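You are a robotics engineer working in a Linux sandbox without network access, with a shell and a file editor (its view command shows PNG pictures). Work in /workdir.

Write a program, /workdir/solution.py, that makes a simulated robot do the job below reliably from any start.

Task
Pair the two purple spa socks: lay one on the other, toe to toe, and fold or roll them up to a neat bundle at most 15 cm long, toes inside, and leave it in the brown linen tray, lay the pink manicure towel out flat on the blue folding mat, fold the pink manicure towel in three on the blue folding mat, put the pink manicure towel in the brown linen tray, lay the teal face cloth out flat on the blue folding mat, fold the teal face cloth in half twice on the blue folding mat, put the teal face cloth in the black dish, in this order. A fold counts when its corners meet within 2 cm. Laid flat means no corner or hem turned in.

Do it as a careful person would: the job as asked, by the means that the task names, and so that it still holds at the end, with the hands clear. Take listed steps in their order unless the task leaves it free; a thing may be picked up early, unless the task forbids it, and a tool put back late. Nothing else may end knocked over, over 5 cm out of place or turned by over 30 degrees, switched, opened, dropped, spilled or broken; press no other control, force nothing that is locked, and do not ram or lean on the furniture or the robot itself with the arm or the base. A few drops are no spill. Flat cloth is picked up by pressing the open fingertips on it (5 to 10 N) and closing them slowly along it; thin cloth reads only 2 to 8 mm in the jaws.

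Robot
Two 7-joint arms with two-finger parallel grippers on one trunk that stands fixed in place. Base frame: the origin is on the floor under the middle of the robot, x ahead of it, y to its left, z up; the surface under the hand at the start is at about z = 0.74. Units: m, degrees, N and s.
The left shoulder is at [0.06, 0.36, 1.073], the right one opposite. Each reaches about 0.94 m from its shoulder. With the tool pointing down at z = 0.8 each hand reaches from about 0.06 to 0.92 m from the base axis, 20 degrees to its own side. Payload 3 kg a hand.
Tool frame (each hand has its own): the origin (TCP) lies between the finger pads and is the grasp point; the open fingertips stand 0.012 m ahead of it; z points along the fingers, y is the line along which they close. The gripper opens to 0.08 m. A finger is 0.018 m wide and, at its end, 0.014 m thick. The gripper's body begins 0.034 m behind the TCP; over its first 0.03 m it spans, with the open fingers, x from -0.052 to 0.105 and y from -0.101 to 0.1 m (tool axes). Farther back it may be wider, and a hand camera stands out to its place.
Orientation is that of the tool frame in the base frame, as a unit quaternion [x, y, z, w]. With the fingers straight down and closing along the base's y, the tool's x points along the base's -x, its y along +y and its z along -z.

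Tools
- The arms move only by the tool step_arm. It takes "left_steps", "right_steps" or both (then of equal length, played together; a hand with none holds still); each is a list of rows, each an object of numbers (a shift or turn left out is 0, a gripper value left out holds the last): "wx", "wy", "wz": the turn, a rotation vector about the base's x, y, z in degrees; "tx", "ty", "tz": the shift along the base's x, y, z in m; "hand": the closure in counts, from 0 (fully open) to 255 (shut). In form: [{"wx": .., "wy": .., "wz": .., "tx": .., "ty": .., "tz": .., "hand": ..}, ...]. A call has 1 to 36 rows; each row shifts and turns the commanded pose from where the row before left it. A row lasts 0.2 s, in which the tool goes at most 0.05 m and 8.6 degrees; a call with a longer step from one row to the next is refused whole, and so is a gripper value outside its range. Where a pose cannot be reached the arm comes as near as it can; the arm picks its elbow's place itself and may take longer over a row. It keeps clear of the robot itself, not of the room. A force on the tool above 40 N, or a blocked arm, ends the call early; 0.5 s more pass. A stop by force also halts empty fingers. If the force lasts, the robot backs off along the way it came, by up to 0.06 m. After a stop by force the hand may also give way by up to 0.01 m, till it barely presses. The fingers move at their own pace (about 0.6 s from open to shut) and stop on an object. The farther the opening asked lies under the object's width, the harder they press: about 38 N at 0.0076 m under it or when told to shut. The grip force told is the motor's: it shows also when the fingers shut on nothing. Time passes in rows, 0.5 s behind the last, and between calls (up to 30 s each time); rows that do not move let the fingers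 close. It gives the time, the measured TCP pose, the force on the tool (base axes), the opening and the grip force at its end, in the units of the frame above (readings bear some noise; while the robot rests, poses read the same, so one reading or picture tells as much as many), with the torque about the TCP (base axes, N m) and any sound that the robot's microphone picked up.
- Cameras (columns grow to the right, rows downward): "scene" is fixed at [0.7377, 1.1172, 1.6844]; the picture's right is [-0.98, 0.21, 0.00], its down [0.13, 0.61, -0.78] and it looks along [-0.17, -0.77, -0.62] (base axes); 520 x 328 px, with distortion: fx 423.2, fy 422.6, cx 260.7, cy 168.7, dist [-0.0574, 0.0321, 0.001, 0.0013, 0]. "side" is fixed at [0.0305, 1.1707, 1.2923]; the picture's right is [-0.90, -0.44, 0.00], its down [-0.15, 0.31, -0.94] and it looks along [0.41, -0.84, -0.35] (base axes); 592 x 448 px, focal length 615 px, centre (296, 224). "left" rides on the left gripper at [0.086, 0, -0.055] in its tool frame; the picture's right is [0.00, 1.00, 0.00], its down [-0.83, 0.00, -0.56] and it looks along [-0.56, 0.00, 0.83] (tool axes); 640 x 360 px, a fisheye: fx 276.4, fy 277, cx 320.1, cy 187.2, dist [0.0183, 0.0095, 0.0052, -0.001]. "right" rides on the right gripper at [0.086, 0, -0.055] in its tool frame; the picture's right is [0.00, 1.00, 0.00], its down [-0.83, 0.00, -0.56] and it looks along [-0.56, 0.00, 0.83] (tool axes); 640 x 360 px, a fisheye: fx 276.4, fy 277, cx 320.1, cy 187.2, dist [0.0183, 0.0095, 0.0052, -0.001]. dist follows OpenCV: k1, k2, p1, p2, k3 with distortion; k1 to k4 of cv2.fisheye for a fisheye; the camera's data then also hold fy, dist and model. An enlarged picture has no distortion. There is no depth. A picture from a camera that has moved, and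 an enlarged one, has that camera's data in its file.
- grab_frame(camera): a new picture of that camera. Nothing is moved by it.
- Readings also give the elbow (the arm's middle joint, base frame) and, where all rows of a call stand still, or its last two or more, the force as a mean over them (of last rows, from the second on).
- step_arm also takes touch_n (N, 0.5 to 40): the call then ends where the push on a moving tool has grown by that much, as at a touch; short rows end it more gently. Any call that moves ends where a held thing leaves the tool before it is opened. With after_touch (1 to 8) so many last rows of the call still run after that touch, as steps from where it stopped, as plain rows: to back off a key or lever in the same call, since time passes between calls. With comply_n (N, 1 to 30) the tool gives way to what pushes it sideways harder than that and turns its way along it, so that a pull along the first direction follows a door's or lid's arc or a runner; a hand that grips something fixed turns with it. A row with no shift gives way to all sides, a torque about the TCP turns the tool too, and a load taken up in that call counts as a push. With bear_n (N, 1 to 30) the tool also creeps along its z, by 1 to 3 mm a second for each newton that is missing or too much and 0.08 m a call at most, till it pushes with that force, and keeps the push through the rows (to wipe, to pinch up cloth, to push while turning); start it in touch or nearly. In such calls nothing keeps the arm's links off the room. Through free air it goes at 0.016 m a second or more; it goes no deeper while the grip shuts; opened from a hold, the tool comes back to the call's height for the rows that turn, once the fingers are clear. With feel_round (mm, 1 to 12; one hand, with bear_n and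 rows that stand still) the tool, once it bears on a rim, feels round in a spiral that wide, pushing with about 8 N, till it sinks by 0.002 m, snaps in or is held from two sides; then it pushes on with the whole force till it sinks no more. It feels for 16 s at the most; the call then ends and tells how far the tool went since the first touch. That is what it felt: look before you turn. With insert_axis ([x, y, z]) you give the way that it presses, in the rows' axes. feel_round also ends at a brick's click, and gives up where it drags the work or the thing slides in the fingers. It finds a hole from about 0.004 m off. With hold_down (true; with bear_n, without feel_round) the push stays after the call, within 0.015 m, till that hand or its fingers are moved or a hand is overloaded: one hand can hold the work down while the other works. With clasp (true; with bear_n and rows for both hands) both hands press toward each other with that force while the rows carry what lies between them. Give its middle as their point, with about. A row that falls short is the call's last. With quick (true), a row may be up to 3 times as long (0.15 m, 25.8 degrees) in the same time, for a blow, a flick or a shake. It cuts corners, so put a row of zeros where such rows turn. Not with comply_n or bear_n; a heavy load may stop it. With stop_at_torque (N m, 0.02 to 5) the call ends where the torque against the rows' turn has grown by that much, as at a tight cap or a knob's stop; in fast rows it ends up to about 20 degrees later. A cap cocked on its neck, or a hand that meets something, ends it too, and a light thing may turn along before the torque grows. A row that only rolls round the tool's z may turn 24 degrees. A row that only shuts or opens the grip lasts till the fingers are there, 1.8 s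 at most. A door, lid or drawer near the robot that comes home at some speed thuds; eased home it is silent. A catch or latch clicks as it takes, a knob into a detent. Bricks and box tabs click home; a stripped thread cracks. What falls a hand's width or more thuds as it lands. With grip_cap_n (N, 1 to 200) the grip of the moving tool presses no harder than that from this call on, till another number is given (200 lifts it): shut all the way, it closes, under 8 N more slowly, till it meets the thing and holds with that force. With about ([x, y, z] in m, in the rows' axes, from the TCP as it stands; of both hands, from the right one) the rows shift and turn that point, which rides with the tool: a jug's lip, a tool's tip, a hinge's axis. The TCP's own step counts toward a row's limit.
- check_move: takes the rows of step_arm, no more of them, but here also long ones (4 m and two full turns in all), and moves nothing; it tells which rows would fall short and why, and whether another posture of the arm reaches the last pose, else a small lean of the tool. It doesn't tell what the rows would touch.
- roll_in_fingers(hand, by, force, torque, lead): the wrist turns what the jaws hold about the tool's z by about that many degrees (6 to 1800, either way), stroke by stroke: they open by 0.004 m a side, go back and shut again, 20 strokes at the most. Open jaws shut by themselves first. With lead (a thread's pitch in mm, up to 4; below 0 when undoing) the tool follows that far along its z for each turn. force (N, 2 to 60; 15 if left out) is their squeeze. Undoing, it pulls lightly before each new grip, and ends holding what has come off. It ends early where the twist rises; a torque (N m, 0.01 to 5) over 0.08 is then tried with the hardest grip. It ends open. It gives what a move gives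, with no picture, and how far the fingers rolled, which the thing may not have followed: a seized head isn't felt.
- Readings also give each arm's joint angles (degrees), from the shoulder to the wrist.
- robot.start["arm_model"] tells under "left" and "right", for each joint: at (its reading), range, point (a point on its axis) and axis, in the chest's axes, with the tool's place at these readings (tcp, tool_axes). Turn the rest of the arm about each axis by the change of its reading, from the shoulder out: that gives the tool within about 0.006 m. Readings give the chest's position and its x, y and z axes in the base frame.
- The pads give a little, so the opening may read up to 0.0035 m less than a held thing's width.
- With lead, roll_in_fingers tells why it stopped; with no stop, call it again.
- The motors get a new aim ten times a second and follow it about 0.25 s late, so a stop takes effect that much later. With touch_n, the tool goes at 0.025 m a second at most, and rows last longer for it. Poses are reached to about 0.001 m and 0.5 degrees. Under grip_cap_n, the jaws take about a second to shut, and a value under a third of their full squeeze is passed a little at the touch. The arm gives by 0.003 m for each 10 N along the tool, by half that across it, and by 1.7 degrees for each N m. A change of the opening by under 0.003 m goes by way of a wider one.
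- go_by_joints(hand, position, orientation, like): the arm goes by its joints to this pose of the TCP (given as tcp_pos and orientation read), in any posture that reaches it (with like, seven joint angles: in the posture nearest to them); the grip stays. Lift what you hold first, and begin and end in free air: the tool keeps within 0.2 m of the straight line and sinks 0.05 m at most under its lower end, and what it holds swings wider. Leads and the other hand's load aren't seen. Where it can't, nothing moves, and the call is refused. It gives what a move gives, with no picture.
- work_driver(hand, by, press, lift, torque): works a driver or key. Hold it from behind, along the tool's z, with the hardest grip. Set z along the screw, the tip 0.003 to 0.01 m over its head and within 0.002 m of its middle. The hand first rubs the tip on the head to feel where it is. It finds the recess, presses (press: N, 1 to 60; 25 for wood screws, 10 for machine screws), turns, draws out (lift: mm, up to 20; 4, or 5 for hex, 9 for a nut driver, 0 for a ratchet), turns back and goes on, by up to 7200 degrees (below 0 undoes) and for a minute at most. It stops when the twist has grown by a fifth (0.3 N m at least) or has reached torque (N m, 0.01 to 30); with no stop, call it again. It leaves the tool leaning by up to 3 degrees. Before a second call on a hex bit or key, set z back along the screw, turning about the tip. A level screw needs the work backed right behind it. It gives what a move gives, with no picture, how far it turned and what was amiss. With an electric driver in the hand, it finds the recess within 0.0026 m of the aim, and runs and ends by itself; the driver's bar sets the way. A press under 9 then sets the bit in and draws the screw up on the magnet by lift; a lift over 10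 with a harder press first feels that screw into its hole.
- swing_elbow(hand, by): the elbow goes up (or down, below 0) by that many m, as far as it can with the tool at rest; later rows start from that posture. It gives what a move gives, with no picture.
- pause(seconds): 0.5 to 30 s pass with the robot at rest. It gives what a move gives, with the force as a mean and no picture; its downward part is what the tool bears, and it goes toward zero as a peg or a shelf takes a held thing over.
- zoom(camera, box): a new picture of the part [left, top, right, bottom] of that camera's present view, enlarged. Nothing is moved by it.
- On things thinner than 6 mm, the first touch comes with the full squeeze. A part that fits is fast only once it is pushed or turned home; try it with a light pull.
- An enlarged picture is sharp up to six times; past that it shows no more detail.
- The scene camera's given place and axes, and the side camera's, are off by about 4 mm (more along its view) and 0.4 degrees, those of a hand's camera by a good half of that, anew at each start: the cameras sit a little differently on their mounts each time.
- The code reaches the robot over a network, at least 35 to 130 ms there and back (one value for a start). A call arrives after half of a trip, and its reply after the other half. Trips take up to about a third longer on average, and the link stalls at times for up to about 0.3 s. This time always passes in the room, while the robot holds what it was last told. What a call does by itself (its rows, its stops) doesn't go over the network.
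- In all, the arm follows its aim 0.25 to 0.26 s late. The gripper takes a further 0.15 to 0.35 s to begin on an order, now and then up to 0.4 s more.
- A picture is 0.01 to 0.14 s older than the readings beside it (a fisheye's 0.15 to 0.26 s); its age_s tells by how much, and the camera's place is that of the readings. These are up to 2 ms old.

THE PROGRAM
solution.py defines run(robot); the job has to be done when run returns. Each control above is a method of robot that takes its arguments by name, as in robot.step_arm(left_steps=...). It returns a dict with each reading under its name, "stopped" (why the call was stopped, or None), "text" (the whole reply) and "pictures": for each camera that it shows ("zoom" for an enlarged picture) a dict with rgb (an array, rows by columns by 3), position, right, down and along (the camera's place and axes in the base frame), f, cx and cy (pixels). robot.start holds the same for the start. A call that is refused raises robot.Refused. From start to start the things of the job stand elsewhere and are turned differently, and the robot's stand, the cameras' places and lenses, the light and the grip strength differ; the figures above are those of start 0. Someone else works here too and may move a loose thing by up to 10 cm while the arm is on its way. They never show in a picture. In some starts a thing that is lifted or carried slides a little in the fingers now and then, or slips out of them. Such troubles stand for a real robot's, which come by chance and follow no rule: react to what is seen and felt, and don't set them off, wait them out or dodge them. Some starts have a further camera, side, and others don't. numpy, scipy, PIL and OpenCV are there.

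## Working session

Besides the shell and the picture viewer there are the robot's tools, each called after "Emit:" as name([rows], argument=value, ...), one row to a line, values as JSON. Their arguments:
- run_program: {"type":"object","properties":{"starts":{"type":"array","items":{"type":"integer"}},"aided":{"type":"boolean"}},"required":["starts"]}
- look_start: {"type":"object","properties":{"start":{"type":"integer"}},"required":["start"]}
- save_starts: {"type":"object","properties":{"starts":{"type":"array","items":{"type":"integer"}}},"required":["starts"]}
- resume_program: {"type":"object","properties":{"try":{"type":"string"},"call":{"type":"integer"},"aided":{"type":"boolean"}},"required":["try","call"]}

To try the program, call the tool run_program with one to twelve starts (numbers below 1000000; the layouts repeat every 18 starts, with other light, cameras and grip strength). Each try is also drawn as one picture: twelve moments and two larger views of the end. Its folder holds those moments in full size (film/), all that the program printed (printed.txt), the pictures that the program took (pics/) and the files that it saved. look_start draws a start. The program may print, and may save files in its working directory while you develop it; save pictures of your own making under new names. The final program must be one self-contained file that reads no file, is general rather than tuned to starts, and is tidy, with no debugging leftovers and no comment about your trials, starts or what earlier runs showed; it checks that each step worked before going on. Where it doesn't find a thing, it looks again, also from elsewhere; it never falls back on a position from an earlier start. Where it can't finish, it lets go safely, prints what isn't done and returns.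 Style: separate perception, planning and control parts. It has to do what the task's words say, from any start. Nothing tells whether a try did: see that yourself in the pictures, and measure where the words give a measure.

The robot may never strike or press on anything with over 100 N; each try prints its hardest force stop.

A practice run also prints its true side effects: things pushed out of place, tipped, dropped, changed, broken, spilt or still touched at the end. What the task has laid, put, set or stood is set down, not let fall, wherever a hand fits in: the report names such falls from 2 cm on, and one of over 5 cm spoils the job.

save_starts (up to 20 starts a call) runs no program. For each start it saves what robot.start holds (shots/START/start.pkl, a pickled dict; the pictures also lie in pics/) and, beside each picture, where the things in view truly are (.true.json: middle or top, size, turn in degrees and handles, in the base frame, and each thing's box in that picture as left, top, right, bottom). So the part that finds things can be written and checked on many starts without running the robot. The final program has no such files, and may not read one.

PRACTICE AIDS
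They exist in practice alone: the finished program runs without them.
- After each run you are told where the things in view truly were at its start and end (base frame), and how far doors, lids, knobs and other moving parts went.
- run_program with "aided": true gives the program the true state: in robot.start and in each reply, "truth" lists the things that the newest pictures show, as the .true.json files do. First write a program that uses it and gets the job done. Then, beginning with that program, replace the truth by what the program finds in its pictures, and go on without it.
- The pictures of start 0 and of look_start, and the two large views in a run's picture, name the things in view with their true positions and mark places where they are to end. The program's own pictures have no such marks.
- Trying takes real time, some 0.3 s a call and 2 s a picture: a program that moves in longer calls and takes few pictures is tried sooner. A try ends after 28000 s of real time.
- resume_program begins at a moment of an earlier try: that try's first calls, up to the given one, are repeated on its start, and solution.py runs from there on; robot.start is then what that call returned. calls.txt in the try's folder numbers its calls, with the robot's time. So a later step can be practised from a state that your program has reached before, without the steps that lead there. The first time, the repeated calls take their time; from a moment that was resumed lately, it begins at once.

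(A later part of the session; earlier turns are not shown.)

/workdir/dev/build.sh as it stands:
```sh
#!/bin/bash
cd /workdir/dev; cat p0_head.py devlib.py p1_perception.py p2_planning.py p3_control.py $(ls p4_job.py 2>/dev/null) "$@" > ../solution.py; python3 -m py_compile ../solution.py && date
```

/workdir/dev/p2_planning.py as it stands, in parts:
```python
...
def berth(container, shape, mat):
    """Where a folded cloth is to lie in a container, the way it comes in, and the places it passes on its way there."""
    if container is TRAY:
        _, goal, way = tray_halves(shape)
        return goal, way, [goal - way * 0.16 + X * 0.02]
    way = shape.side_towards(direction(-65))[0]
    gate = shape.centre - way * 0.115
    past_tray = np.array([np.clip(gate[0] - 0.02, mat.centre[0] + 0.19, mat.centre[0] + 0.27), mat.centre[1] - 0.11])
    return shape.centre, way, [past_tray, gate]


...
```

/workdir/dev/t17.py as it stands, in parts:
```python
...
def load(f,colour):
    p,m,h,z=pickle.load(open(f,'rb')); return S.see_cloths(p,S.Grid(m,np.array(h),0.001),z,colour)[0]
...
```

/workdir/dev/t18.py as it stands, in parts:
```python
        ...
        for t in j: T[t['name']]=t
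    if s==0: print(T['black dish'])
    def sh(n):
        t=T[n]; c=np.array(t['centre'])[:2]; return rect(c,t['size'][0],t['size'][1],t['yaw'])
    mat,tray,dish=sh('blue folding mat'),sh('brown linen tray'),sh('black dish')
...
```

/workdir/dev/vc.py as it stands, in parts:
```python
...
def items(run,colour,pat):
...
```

View /workdir/v/a.png

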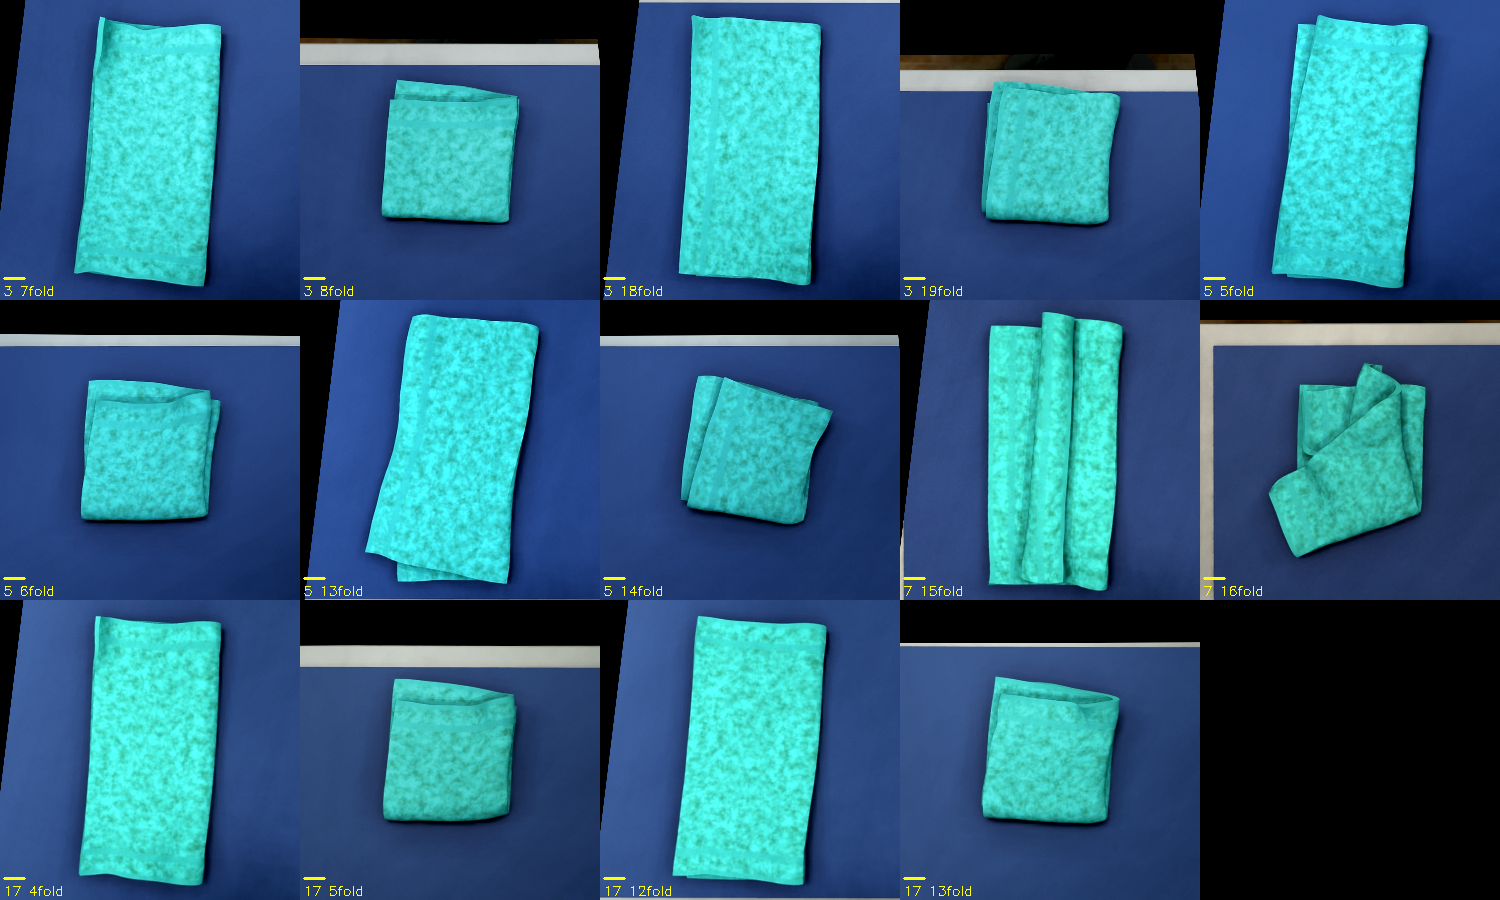

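```bash
cd /workdir/dev; sed -i "s/np.array(t\['centre'\])/np.array(t.get('centre') or t.get('top_centre') or [v for k,v in t.items() if 'top' in k or 'mid' in k][0])/; s/t\['yaw'\]/t.get('yaw',0)/; s/print(T\['black dish'\])/print(T['blue folding mat'])/" t18.py; python3 t18.py
```

```text
{'name': 'blue folding mat', 'top': [0.48, -0.03, 0.743], 'size': [0.48, 0.34], 'yaw': -90.0}
0 turn -30 yaw 90..60 stretch 0.39..0.68 pitch 0 wall gap 0.070 last yaw step 41
1 turn -45 yaw 90..45 stretch 0.35..0.66 pitch 0 wall gap 0.038 last yaw step 13
2 turn -90 yaw 90..0 stretch 0.39..0.68 pitch 0 wall gap 0.082 last yaw step -39
3 turn -87 yaw 90..3 stretch 0.32..0.65 pitch 0 wall gap 0.063 last yaw step -53
4 turn -68 yaw 90..22 stretch 0.35..0.62 pitch 0 wall gap 0.106 last yaw step -6
5 turn -109 yaw 90..-19 stretch 0.35..0.65 pitch 0 wall gap 0.059 last yaw step -55
6 turn -53 yaw 90..37 stretch 0.35..0.66 pitch 0 wall gap 0.043 last yaw step 12
7 turn -105 yaw 90..-15 stretch 0.39..0.69 pitch 1 wall gap 0.061 last yaw step -59
8 turn -78 yaw 90..12 stretch 0.35..0.62 pitch 0 wall gap 0.108 last yaw step -54
9 turn -76 yaw 90..14 stretch 0.35..0.59 pitch 0 wall gap 0.145 last yaw step -9
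10 turn -81 yaw 90..9 stretch 0.35..0.59 pitch 0 wall gap 0.136 last yaw step -51
11 turn -88 yaw 90..2 stretch 0.35..0.61 pitch 0 wall gap 0.101 last yaw step -46
12 turn -68 yaw 90..22 stretch 0.35..0.63 pitch 0 wall gap 0.100 last yaw step 4
13 turn -99 yaw 90..-9 stretch 0.39..0.69 pitch 6 wall gap 0.039 last yaw step -55
14 turn -63 yaw 90..27 stretch 0.35..0.65 pitch 0 wall gap 0.076 last yaw step 10
15 turn -90 yaw 90..0 stretch 0.39..0.69 pitch 1 wall gap 0.058 last yaw step -43
16 turn -82 yaw 90..8 stretch 0.39..0.64 pitch 0 wall gap 0.129 last yaw step -38
17 turn -70 yaw 90..20 stretch 0.35..0.61 pitch 0 wall gap 0.121 last yaw step -9
```

View /workdir/v/a.png

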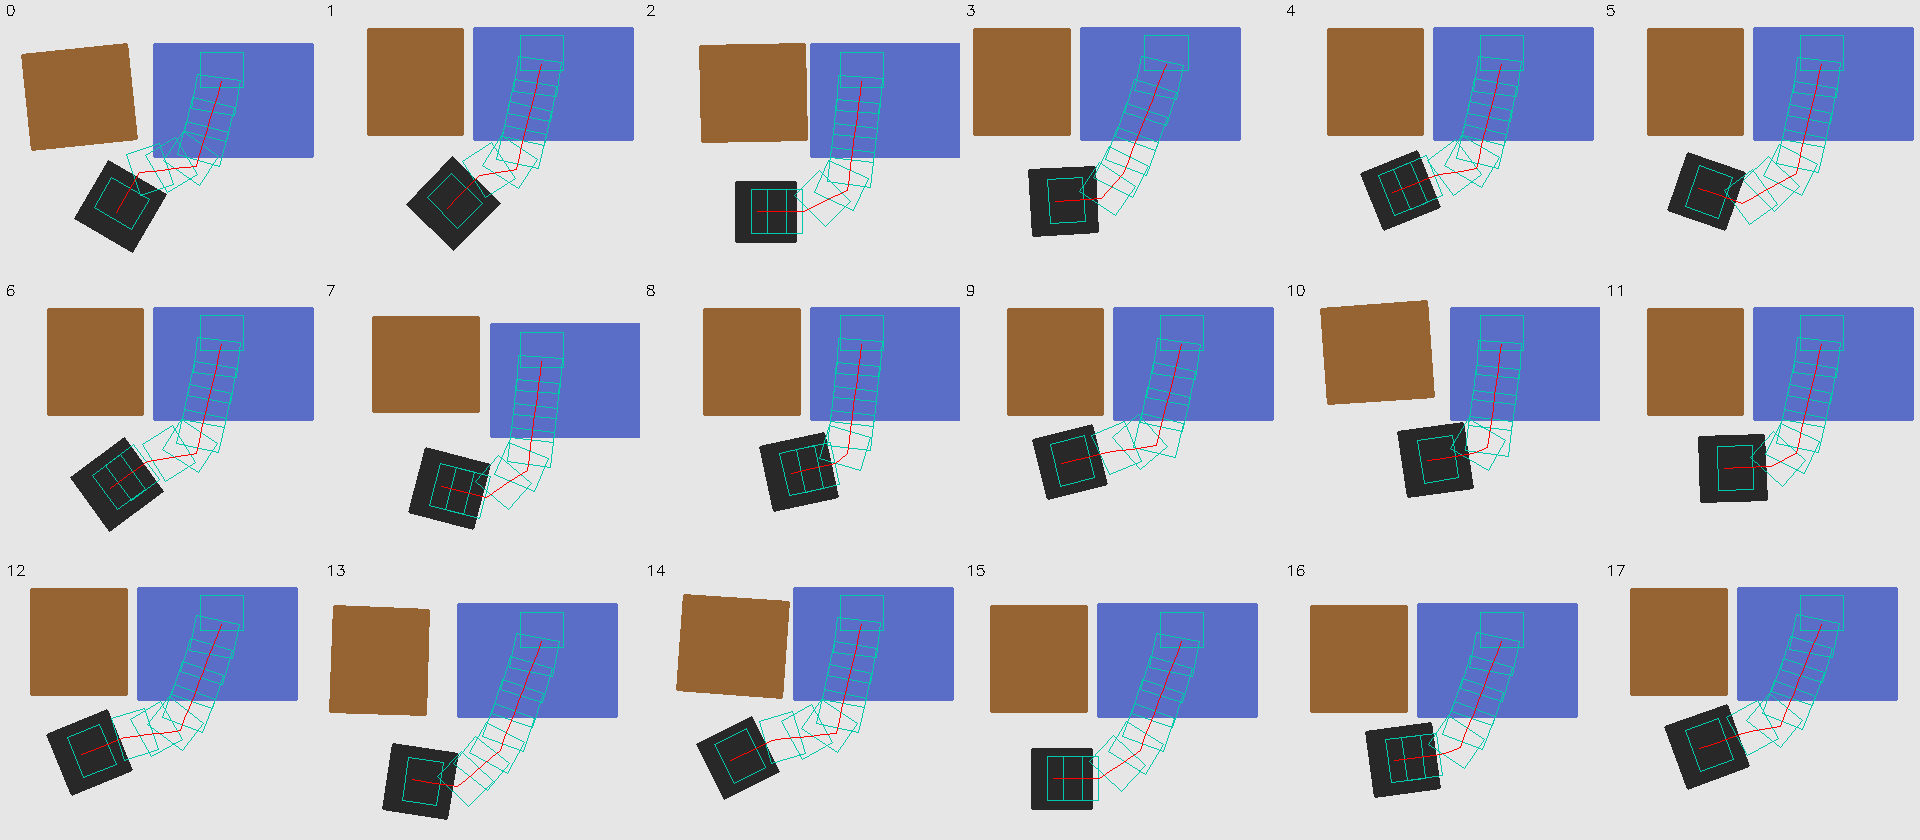

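```bash
cd /workdir/dev; python3 - <<'EOF'
def sub(f,a,b):
    s=open(f).read(); assert s.count(a)==1,(f,a,s.count(a)); open(f,'w').write(s.replace(a,b))
sub('p2_planning.py','''    past_tray = np.array([np.clip(gate[0] - 0.02, mat.centre[0] + 0.19, mat.centre[0] + 0.27), mat.centre[1] - 0.11])
''','''    past_tray = np.maximum(gate + [-0.015, 0.10], mat.centre + [0.19, -0.11])
''')
EOF
./build.sh r13.py; python3 t18.py | cut -c1-110; NOADJ=1 python3 mock.py 9 014_start9 | grep -i -A12 -E "traceback|clearance" | head -30 | cut -c1-200
```

```text
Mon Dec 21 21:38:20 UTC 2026
{'name': 'blue folding mat', 'top': [0.48, -0.03, 0.743], 'size': [0.48, 0.34], 'yaw': -90.0}
0 turn -30 yaw 90..60 stretch 0.39..0.68 pitch 0 wall gap 0.070 last yaw step 42
1 turn -45 yaw 90..45 stretch 0.35..0.66 pitch 0 wall gap 0.038 last yaw step 14
2 turn -90 yaw 90..0 stretch 0.39..0.69 pitch 1 wall gap 0.084 last yaw step -27
3 turn -87 yaw 90..3 stretch 0.32..0.65 pitch 0 wall gap 0.073 last yaw step -30
4 turn -68 yaw 90..22 stretch 0.35..0.62 pitch 0 wall gap 0.106 last yaw step -5
5 turn -109 yaw 90..-19 stretch 0.35..0.66 pitch 0 wall gap 0.059 last yaw step -39
6 turn -53 yaw 90..37 stretch 0.35..0.66 pitch 0 wall gap 0.043 last yaw step 14
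7 turn -105 yaw 90..-15 stretch 0.39..0.69 pitch 3 wall gap 0.067 last yaw step -44
8 turn -78 yaw 90..12 stretch 0.35..0.64 pitch 0 wall gap 0.114 last yaw step -29
9 turn -76 yaw 90..14 stretch 0.35..0.59 pitch 0 wall gap 0.145 last yaw step -8
10 turn -81 yaw 90..9 stretch 0.35..0.61 pitch 0 wall gap 0.143 last yaw step -32
11 turn -88 yaw 90..2 stretch 0.35..0.62 pitch 0 wall gap 0.106 last yaw step -34
12 turn -68 yaw 90..22 stretch 0.35..0.63 pitch 0 wall gap 0.100 last yaw step 5
13 turn -99 yaw 90..-9 stretch 0.39..0.69 pitch 7 wall gap 0.045 last yaw step -34
14 turn -63 yaw 90..27 stretch 0.35..0.65 pitch 0 wall gap 0.076 last yaw step 11
15 turn -90 yaw 90..0 stretch 0.39..0.69 pitch 1 wall gap 0.064 last yaw step -26
16 turn -82 yaw 90..8 stretch 0.39..0.64 pitch 0 wall gap 0.135 last yaw step -26
17 turn -70 yaw 90..20 stretch 0.35..0.61 pitch 0 wall gap 0.121 last yaw step -8
[135|4s] clearance -0.4281780138122324
[143|4s] pinch {'right': (0.783, 0.009, 30, 7.0)}
[149|4s] pic 3 carried
[159|4s]   < 014_start9/d009_teal.pkl
[159|5s] stowed [-0.0021  0.0002 -0.0049 -0.0111] stray 0.0053 off [-0.4338 -0.2138]
[159|5s] pic 4 stowed_s
[159|5s] clearance -0.41610545888832673
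[167|5s] pinch {'right': (0.783, 0.009, 30, 7.0)}
[172|5s] pic 5 carried
[182|5s]   < 014_start9/d010_teal.pkl
[182|5s] stowed [-0.0032 -0.0004 -0.0061 -0.0114] stray 0.0051 off [-0.434  -0.2132]
[182|5s] pic 6 stowed_s
[182|6s] clearance -0.41559470014039557
[190|6s] pinch {'right': (0.783, 0.009, 30, 7.0)}
[196|6s] pic 7 carried
[206|6s]   < 014_start9/d011_teal.pkl
[206|6s] stowed [-0.0021 -0.0006 -0.004  -0.0113] stray 0.0051 off [-0.4346 -0.213 ]
[206|6s] pic 8 stowed_s
[206|6s] clearance -0.4177751435899689
[213|6s] pinch {'right': (0.783, 0.009, 30, 7.0)}
[219|6s] pic 9 carried
[229|6s]   < 014_start9/d012_teal.pkl
[229|7s] stowed [0.0076 0.0379 0.0884 0.1151] stray 0.0410 off [-0.4429 -0.202 ]
[229|7s] pic 10 stowed_s
[232|7s]   < 014_start9/d013_teal.pkl
[232|8s] flat? 0.753 [0.154 0.279 0.282 0.22 ] stray 0.0135 ridge 0.0189 base 0.7461 [95, 84, 11, 7, 1]
[241|8s] pinch {'left': (0.7652, 0.009, 30, 7.0), 'right': (0.7654, 0.009, 30, 7.0)}
[244|8s] laying 0.247 -90 [-1. -0.]
[257|8s]   < 014_start9/d014_teal.pkl
[257|8s] flat? 0.950 [0.249 0.251 0.257 0.257] stray 0.0066 ridge 0.0082 base 0.7473 [65, 66, 94, 36]
```

```bash
cd /workdir/dev; python3 - <<'EOF'
import json,glob,numpy as np
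for s in range(18):
    T={}
    for f in glob.glob('/workdir/shots/%d/pics/*.true.json'%s):
        j=json.load(open(f)); j=j if isinstance(j,list) else j.get('things') or j.get('truth')
        for t in j: T[t['name']]=t
    m=np.array(T['blue folding mat']['top'][:2])
    o=[]
    for n,t in T.items():
        if 'towel' in n or 'face' in n:
            c=[v for k,v in t.items() if k in('centre','top','middle')][0]; o.append((n[:4],(np.array(c[:2])-m).round(2).tolist()))
    print(s,m,sorted(o),[n for n in T if not any(k in n for k in('towel','face','sock','mat','tray','dish'))])
EOF
```

```text
0 [ 0.48 -0.03] [('pink', [0.28, 0.17]), ('teal', [0.33, -0.08])] []
1 [ 0.43 -0.03] [('pink', [0.28, 0.17]), ('teal', [0.27, -0.05])] []
2 [0.48 0.02] [('pink', [0.34, 0.22]), ('teal', [0.31, -0.09])] []
3 [ 0.43 -0.13] [('pink', [0.28, 0.17]), ('teal', [0.29, -0.05])] []
4 [ 0.43 -0.03] [('pink', [0.28, 0.17]), ('teal', [0.3, -0.08])] []
5 [ 0.43 -0.03] [('pink', [0.28, 0.17]), ('teal', [0.3, -0.08])] []
6 [ 0.43 -0.03] [('pink', [0.34, 0.2]), ('teal', [0.28, -0.08])] []
7 [0.48 0.02] [('pink', [0.28, 0.17]), ('teal', [0.27, -0.08])] []
8 [0.43 0.02] [('pink', [0.28, 0.17]), ('teal', [0.29, -0.06])] []
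9 [ 0.43 -0.03] [('pink', [0.34, 0.2]), ('teal', [0.34, -0.03])] []
10 [0.43 0.02] [('pink', [0.33, 0.16]), ('teal', [0.29, -0.06])] []
11 [ 0.43 -0.03] [('pink', [0.28, 0.17]), ('teal', [0.33, -0.05])] []
12 [ 0.43 -0.08] [('pink', [0.34, 0.19]), ('teal', [0.33, -0.1])] []
13 [ 0.48 -0.08] [('pink', [0.28, 0.17]), ('teal', [0.29, -0.08])] []
14 [ 0.43 -0.03] [('pink', [0.28, 0.17]), ('teal', [0.31, -0.07])] []
15 [ 0.48 -0.08] [('pink', [0.28, 0.17]), ('teal', [0.26, -0.06])] []
16 [ 0.48 -0.08] [('pink', [0.28, 0.17]), ('teal', [0.29, -0.06])] []
17 [ 0.43 -0.08] [('pink', [0.33, 0.2]), ('teal', [0.29, -0.05])] []
```

Emit:
run_program(starts=[1,3,5,9,13,15,17,0,2,7,10,16], aided=true)

```text
start 1: the program ran to its end; ended at 691 s after 432 calls; force stops 0; side effects: none; picture: runs/015_start1/film.png
truly, at the start (base frame, m): brown linen tray top [0.425, -0.445, 0.744], turned -90.0 degrees; purple spa sock middle [0.471, 0.444, 0.743]; purple spa sock middle [0.469, 0.319, 0.743]; pink manicure towel middle [0.711, 0.144, 0.763]; blue folding mat top [0.43, -0.03, 0.743], turned -90.0 degrees; teal face cloth middle [0.704, -0.082, 0.758]; black dish top [0.79, -0.332, 0.744], turned 136.0 degrees; black dish middle [0.79, -0.332, 0.752], turned 136.0 degrees; brown linen tray middle [0.425, -0.445, 0.755], turned -90.0 degrees
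truly, at the end (base frame, m): brown linen tray top [0.425, -0.445, 0.744], turned -90.0 degrees; purple spa sock middle [0.471, 0.444, 0.743]; purple spa sock middle [0.469, 0.319, 0.743]; pink manicure towel middle [0.712, 0.143, 0.762]; blue folding mat top [0.43, -0.03, 0.743], turned -90.0 degrees; teal face cloth middle [0.794, -0.333, 0.758]; black dish top [0.79, -0.332, 0.744], turned 137.0 degrees; brown linen tray middle [0.425, -0.445, 0.755], turned -90.0 degrees

start 3: the program ran to its end; ended at 489 s after 293 calls; force stops 0; side effects: none; picture: runs/015_start3/film.png
truly, at the start (base frame, m): brown linen tray top [0.425, -0.545, 0.744], turned -90.0 degrees; purple spa sock middle [0.471, 0.344, 0.743]; purple spa sock middle [0.469, 0.219, 0.743]; pink manicure towel middle [0.711, 0.044, 0.763]; blue folding mat top [0.43, -0.13, 0.743], turned -90.0 degrees; teal face cloth middle [0.718, -0.185, 0.757]; black dish top [0.782, -0.42, 0.744], turned 93.0 degrees; brown linen tray middle [0.425, -0.545, 0.755], turned -90.0 degrees; black dish middle [0.782, -0.42, 0.752], turned 93.0 degrees
truly, at the end (base frame, m): brown linen tray top [0.425, -0.545, 0.744], turned -90.0 degrees; purple spa sock middle [0.471, 0.344, 0.743]; purple spa sock middle [0.469, 0.219, 0.743]; pink manicure towel middle [0.711, 0.042, 0.76]; blue folding mat top [0.43, -0.13, 0.743], turned -90.0 degrees; teal face cloth middle [0.785, -0.414, 0.763]; black dish top [0.783, -0.418, 0.744], turned 93.0 degrees; brown linen tray middle [0.425, -0.545, 0.755], turned -90.0 degrees

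start 5: the program ran to its end; ended at 761 s after 490 calls; force stops 0; side effects: none; picture: runs/015_start5/film.png
truly, at the start (base frame, m): brown linen tray top [0.425, -0.445, 0.744], turned -90.0 degrees; purple spa sock middle [0.471, 0.444, 0.743]; purple spa sock middle [0.469, 0.319, 0.743]; pink manicure towel middle [0.711, 0.144, 0.763]; blue folding mat top [0.43, -0.03, 0.743], turned -90.0 degrees; teal face cloth middle [0.73, -0.114, 0.758]; black dish top [0.754, -0.412, 0.744], turned -109.0 degrees; brown linen tray middle [0.425, -0.445, 0.755], turned -90.0 degrees
truly, at the end (base frame, m): brown linen tray top [0.425, -0.445, 0.744], turned -90.0 degrees; purple spa sock middle [0.471, 0.444, 0.743]; purple spa sock middle [0.469, 0.319, 0.743]; pink manicure towel middle [0.712, 0.143, 0.762]; blue folding mat top [0.43, -0.03, 0.743], turned -90.0 degrees; teal face cloth middle [0.757, -0.354, 0.771]; black dish top [0.754, -0.412, 0.744], turned -109.0 degrees; brown linen tray middle [0.425, -0.445, 0.755], turned -90.0 degrees

start 9: the program ran to its end; ended at 802 s after 538 calls; force stops 0; side effects: none; picture: runs/015_start9/film.png
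truly, at the start (base frame, m): brown linen tray top [0.425, -0.445, 0.744], turned -90.0 degrees; purple spa sock middle [0.471, 0.444, 0.743]; purple spa sock middle [0.47, 0.319, 0.743]; pink manicure towel middle [0.773, 0.175, 0.762]; blue folding mat top [0.43, -0.03, 0.743], turned -90.0 degrees; teal face cloth middle [0.775, -0.064, 0.757]; black dish top [0.725, -0.402, 0.744], turned 14.0 degrees; brown linen tray middle [0.425, -0.445, 0.755], turned -90.0 degrees
truly, at the end (base frame, m): brown linen tray top [0.425, -0.445, 0.744], turned -90.0 degrees; purple spa sock middle [0.471, 0.444, 0.743]; purple spa sock middle [0.47, 0.319, 0.743]; pink manicure towel middle [0.773, 0.175, 0.762]; blue folding mat top [0.43, -0.03, 0.743], turned -90.0 degrees; teal face cloth middle [0.738, -0.408, 0.763]; black dish top [0.726, -0.402, 0.744], turned 14.0 degrees; brown linen tray middle [0.425, -0.445, 0.755], turned -90.0 degrees

start 13: the program ran to its end; ended at 709 s after 459 calls; force stops 0; side effects: none; picture: runs/015_start13/film.png
truly, at the start (base frame, m): brown linen tray top [0.481, -0.552, 0.744], turned -92.0 degrees; purple spa sock middle [0.521, 0.394, 0.743]; purple spa sock middle [0.52, 0.269, 0.743]; pink manicure towel middle [0.761, 0.093, 0.763]; blue folding mat top [0.48, -0.08, 0.743], turned -90.0 degrees; teal face cloth middle [0.771, -0.164, 0.757]; black dish top [0.843, -0.431, 0.744], turned -9.0 degrees; brown linen tray middle [0.481, -0.552, 0.755], turned -92.0 degrees; black dish middle [0.843, -0.431, 0.752], turned -9.0 degrees
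truly, at the end (base frame, m): brown linen tray top [0.481, -0.552, 0.744], turned -92.0 degrees; purple spa sock middle [0.521, 0.394, 0.743]; purple spa sock middle [0.52, 0.269, 0.743]; pink manicure towel middle [0.761, 0.092, 0.761]; blue folding mat top [0.48, -0.08, 0.743], turned -90.0 degrees; teal face cloth middle [0.836, -0.427, 0.762]; black dish top [0.843, -0.424, 0.744], turned -11.0 degrees; brown linen tray middle [0.481, -0.552, 0.755], turned -92.0 degrees

start 15: the program ran to its end; ended at 784 s after 498 calls; force stops 20, the hardest at 66 N; side effects: none; picture: runs/015_start15/film.png
truly, at the start (base frame, m): brown linen tray top [0.475, -0.495, 0.744], turned -90.0 degrees; purple spa sock middle [0.521, 0.394, 0.743]; purple spa sock middle [0.52, 0.269, 0.743]; pink manicure towel middle [0.761, 0.093, 0.763]; blue folding mat top [0.48, -0.08, 0.743], turned -90.0 degrees; teal face cloth middle [0.745, -0.145, 0.757]; black dish top [0.836, -0.426, 0.744], turned 90.0 degrees; brown linen tray middle [0.475, -0.495, 0.755], turned -90.0 degrees
truly, at the end (base frame, m): brown linen tray top [0.475, -0.495, 0.744], turned -90.0 degrees; purple spa sock middle [0.521, 0.394, 0.743]; purple spa sock middle [0.52, 0.269, 0.743]; pink manicure towel middle [0.762, 0.092, 0.762]; blue folding mat top [0.48, -0.08, 0.743], turned -90.0 degrees; teal face cloth middle [0.952, -0.377, 0.77]; black dish top [0.836, -0.426, 0.744], turned 90.0 degrees; black dish middle [0.836, -0.426, 0.752], turned 90.0 degrees

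start 17: the program ran to its end; ended at 749 s after 482 calls; force stops 0; side effects: none; picture: runs/015_start17/film.png
truly, at the start (base frame, m): brown linen tray top [0.425, -0.495, 0.744], turned -90.0 degrees; purple spa sock middle [0.471, 0.394, 0.743]; purple spa sock middle [0.47, 0.269, 0.743]; pink manicure towel middle [0.758, 0.119, 0.761]; blue folding mat top [0.43, -0.08, 0.743], turned -90.0 degrees; teal face cloth middle [0.72, -0.129, 0.756]; black dish top [0.739, -0.41, 0.744], turned -70.0 degrees; brown linen tray middle [0.425, -0.495, 0.755], turned -90.0 degrees; black dish middle [0.739, -0.41, 0.752], turned -70.0 degrees
truly, at the end (base frame, m): brown linen tray top [0.425, -0.495, 0.744], turned -90.0 degrees; purple spa sock middle [0.471, 0.394, 0.743]; purple spa sock middle [0.47, 0.269, 0.743]; pink manicure towel middle [0.758, 0.119, 0.761]; blue folding mat top [0.43, -0.08, 0.743], turned -90.0 degrees; teal face cloth middle [0.715, -0.409, 0.76]; black dish top [0.737, -0.411, 0.744], turned -70.0 degrees; brown linen tray middle [0.425, -0.495, 0.755], turned -90.0 degrees

start 0: the program ran to its end; ended at 911 s after 522 calls; force stops 0; side effects: none; picture: runs/015_start0/film.png
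truly, at the start (base frame, m): brown linen tray top [0.469, -0.494, 0.744], turned 6.0 degrees; purple spa sock middle [0.521, 0.444, 0.743]; purple spa sock middle [0.52, 0.319, 0.743]; pink manicure towel middle [0.761, 0.143, 0.763]; blue folding mat top [0.48, -0.03, 0.743], turned -90.0 degrees; teal face cloth middle [0.805, -0.108, 0.759]; black dish top [0.798, -0.37, 0.744], turned 60.0 degrees; brown linen tray middle [0.469, -0.494, 0.755], turned 6.0 degrees; black dish middle [0.798, -0.37, 0.752], turned 60.0 degrees
truly, at the end (base frame, m): brown linen tray top [0.469, -0.494, 0.744], turned 6.0 degrees; purple spa sock middle [0.427, -0.443, 0.768]; purple spa sock middle [0.423, -0.433, 0.766]; pink manicure towel middle [0.526, -0.479, 0.755]; blue folding mat top [0.48, -0.03, 0.743], turned -90.0 degrees; teal face cloth middle [0.805, -0.108, 0.759]; black dish top [0.798, -0.37, 0.744], turned 60.0 degrees; brown linen tray middle [0.469, -0.494, 0.755], turned 6.0 degrees
Stopped: time cap
Not done: put the pink manicure towel in the brown linen tray; lay the teal face cloth out flat; fold the teal face cloth; put the teal face cloth in the black dish.

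start 2: the program ran to its end; ended at 916 s after 541 calls; force stops 0; side effects: none; picture: runs/015_start2/film.png
truly, at the start (base frame, m): brown linen tray top [0.457, -0.391, 0.744], turned -179.0 degrees; purple spa sock middle [0.521, 0.494, 0.743]; purple spa sock middle [0.519, 0.369, 0.743]; pink manicure towel middle [0.818, 0.236, 0.762]; blue folding mat top [0.48, 0.02, 0.743], turned -90.0 degrees; teal face cloth middle [0.793, -0.073, 0.757]; black dish top [0.815, -0.354, 0.744], turned -90.0 degrees; brown linen tray middle [0.457, -0.391, 0.755], turned -179.0 degrees
truly, at the end (base frame, m): brown linen tray top [0.457, -0.391, 0.744], turned -179.0 degrees; purple spa sock middle [0.418, -0.332, 0.773]; purple spa sock middle [0.412, -0.325, 0.772]; pink manicure towel middle [0.525, -0.381, 0.755]; blue folding mat top [0.48, 0.02, 0.743], turned -90.0 degrees; teal face cloth middle [0.396, -0.073, 0.756]; black dish top [0.815, -0.354, 0.744], turned -90.0 degrees; brown linen tray middle [0.457, -0.391, 0.755], turned -179.0 degrees
Stopped: time cap
Not done: fold the teal face cloth; put the teal face cloth in the black dish.

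start 7: the program ran to its end; ended at 911 s after 528 calls; force stops 0; side effects: none; picture: runs/015_start7/film.png
truly, at the start (base frame, m): brown linen tray top [0.432, -0.414, 0.744], turned -180.0 degrees; purple spa sock middle [0.521, 0.494, 0.743]; purple spa sock middle [0.519, 0.369, 0.743]; pink manicure towel middle [0.761, 0.194, 0.763]; blue folding mat top [0.48, 0.02, 0.743], turned -90.0 degrees; teal face cloth middle [0.754, -0.056, 0.757]; black dish top [0.804, -0.343, 0.744], turned 165.0 degrees; black dish middle [0.804, -0.343, 0.752], turned 165.0 degrees; brown linen tray middle [0.432, -0.414, 0.755], turned -180.0 degrees
truly, at the end (base frame, m): brown linen tray top [0.432, -0.414, 0.744], turned -180.0 degrees; purple spa sock middle [0.398, -0.361, 0.769]; purple spa sock middle [0.392, -0.353, 0.768]; pink manicure towel middle [0.494, -0.403, 0.757]; blue folding mat top [0.48, 0.02, 0.743], turned -90.0 degrees; teal face cloth middle [0.491, -0.067, 0.75]; black dish top [0.804, -0.343, 0.744], turned 165.0 degrees; brown linen tray middle [0.432, -0.414, 0.755], turned -180.0 degrees
Stopped: time cap
Not done: fold the teal face cloth; put the teal face cloth in the black dish.

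start 10: the program ran to its end; ended at 921 s after 525 calls; force stops 0; side effects: none; picture: runs/015_start10/film.png
truly, at the start (base frame, m): brown linen tray top [0.397, -0.439, 0.744], turned 4.0 degrees; purple spa sock middle [0.471, 0.494, 0.743]; purple spa sock middle [0.47, 0.369, 0.743]; pink manicure towel middle [0.764, 0.185, 0.762]; blue folding mat top [0.43, 0.02, 0.743], turned -90.0 degrees; teal face cloth middle [0.718, -0.036, 0.757]; black dish top [0.719, -0.265, 0.744], turned 98.0 degrees; black dish middle [0.719, -0.265, 0.752], turned 98.0 degrees; brown linen tray middle [0.397, -0.439, 0.755], turned 4.0 degrees
truly, at the end (base frame, m): brown linen tray top [0.397, -0.439, 0.744], turned 4.0 degrees; purple spa sock middle [0.345, -0.386, 0.764]; purple spa sock middle [0.342, -0.38, 0.762]; pink manicure towel middle [0.451, -0.431, 0.755]; blue folding mat top [0.43, 0.02, 0.743], turned -90.0 degrees; teal face cloth middle [0.384, -0.07, 0.756]; black dish top [0.719, -0.265, 0.744], turned 98.0 degrees; brown linen tray middle [0.397, -0.439, 0.755], turned 4.0 degrees
Stopped: time cap
Not done: fold the teal face cloth; put the teal face cloth in the black dish.

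start 16: the program ran to its end; ended at 676 s after 414 calls; force stops 0; side effects: none; picture: runs/015_start16/film.png
truly, at the start (base frame, m): brown linen tray top [0.475, -0.495, 0.744], turned -90.0 degrees; purple spa sock middle [0.521, 0.394, 0.743]; purple spa sock middle [0.52, 0.269, 0.743]; pink manicure towel middle [0.761, 0.093, 0.763]; blue folding mat top [0.48, -0.08, 0.743], turned -90.0 degrees; teal face cloth middle [0.768, -0.136, 0.757]; black dish top [0.778, -0.363, 0.744], turned 98.0 degrees; brown linen tray middle [0.475, -0.495, 0.755], turned -90.0 degrees; black dish middle [0.778, -0.363, 0.752], turned 98.0 degrees
truly, at the end (base frame, m): brown linen tray top [0.475, -0.495, 0.744], turned -90.0 degrees; purple spa sock middle [0.433, -0.436, 0.768]; purple spa sock middle [0.429, -0.433, 0.767]; pink manicure towel middle [0.539, -0.483, 0.755]; blue folding mat top [0.48, -0.08, 0.743], turned -90.0 degrees; teal face cloth middle [0.768, -0.135, 0.757]; black dish top [0.778, -0.363, 0.744], turned 98.0 degrees; brown linen tray middle [0.475, -0.495, 0.755], turned -90.0 degrees
Stopped: the brown linen tray could not be found
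Not done: put the pink manicure towel in the brown linen tray; lay the teal face cloth out flat; fold the teal face cloth; put the teal face cloth in the black dish.
```

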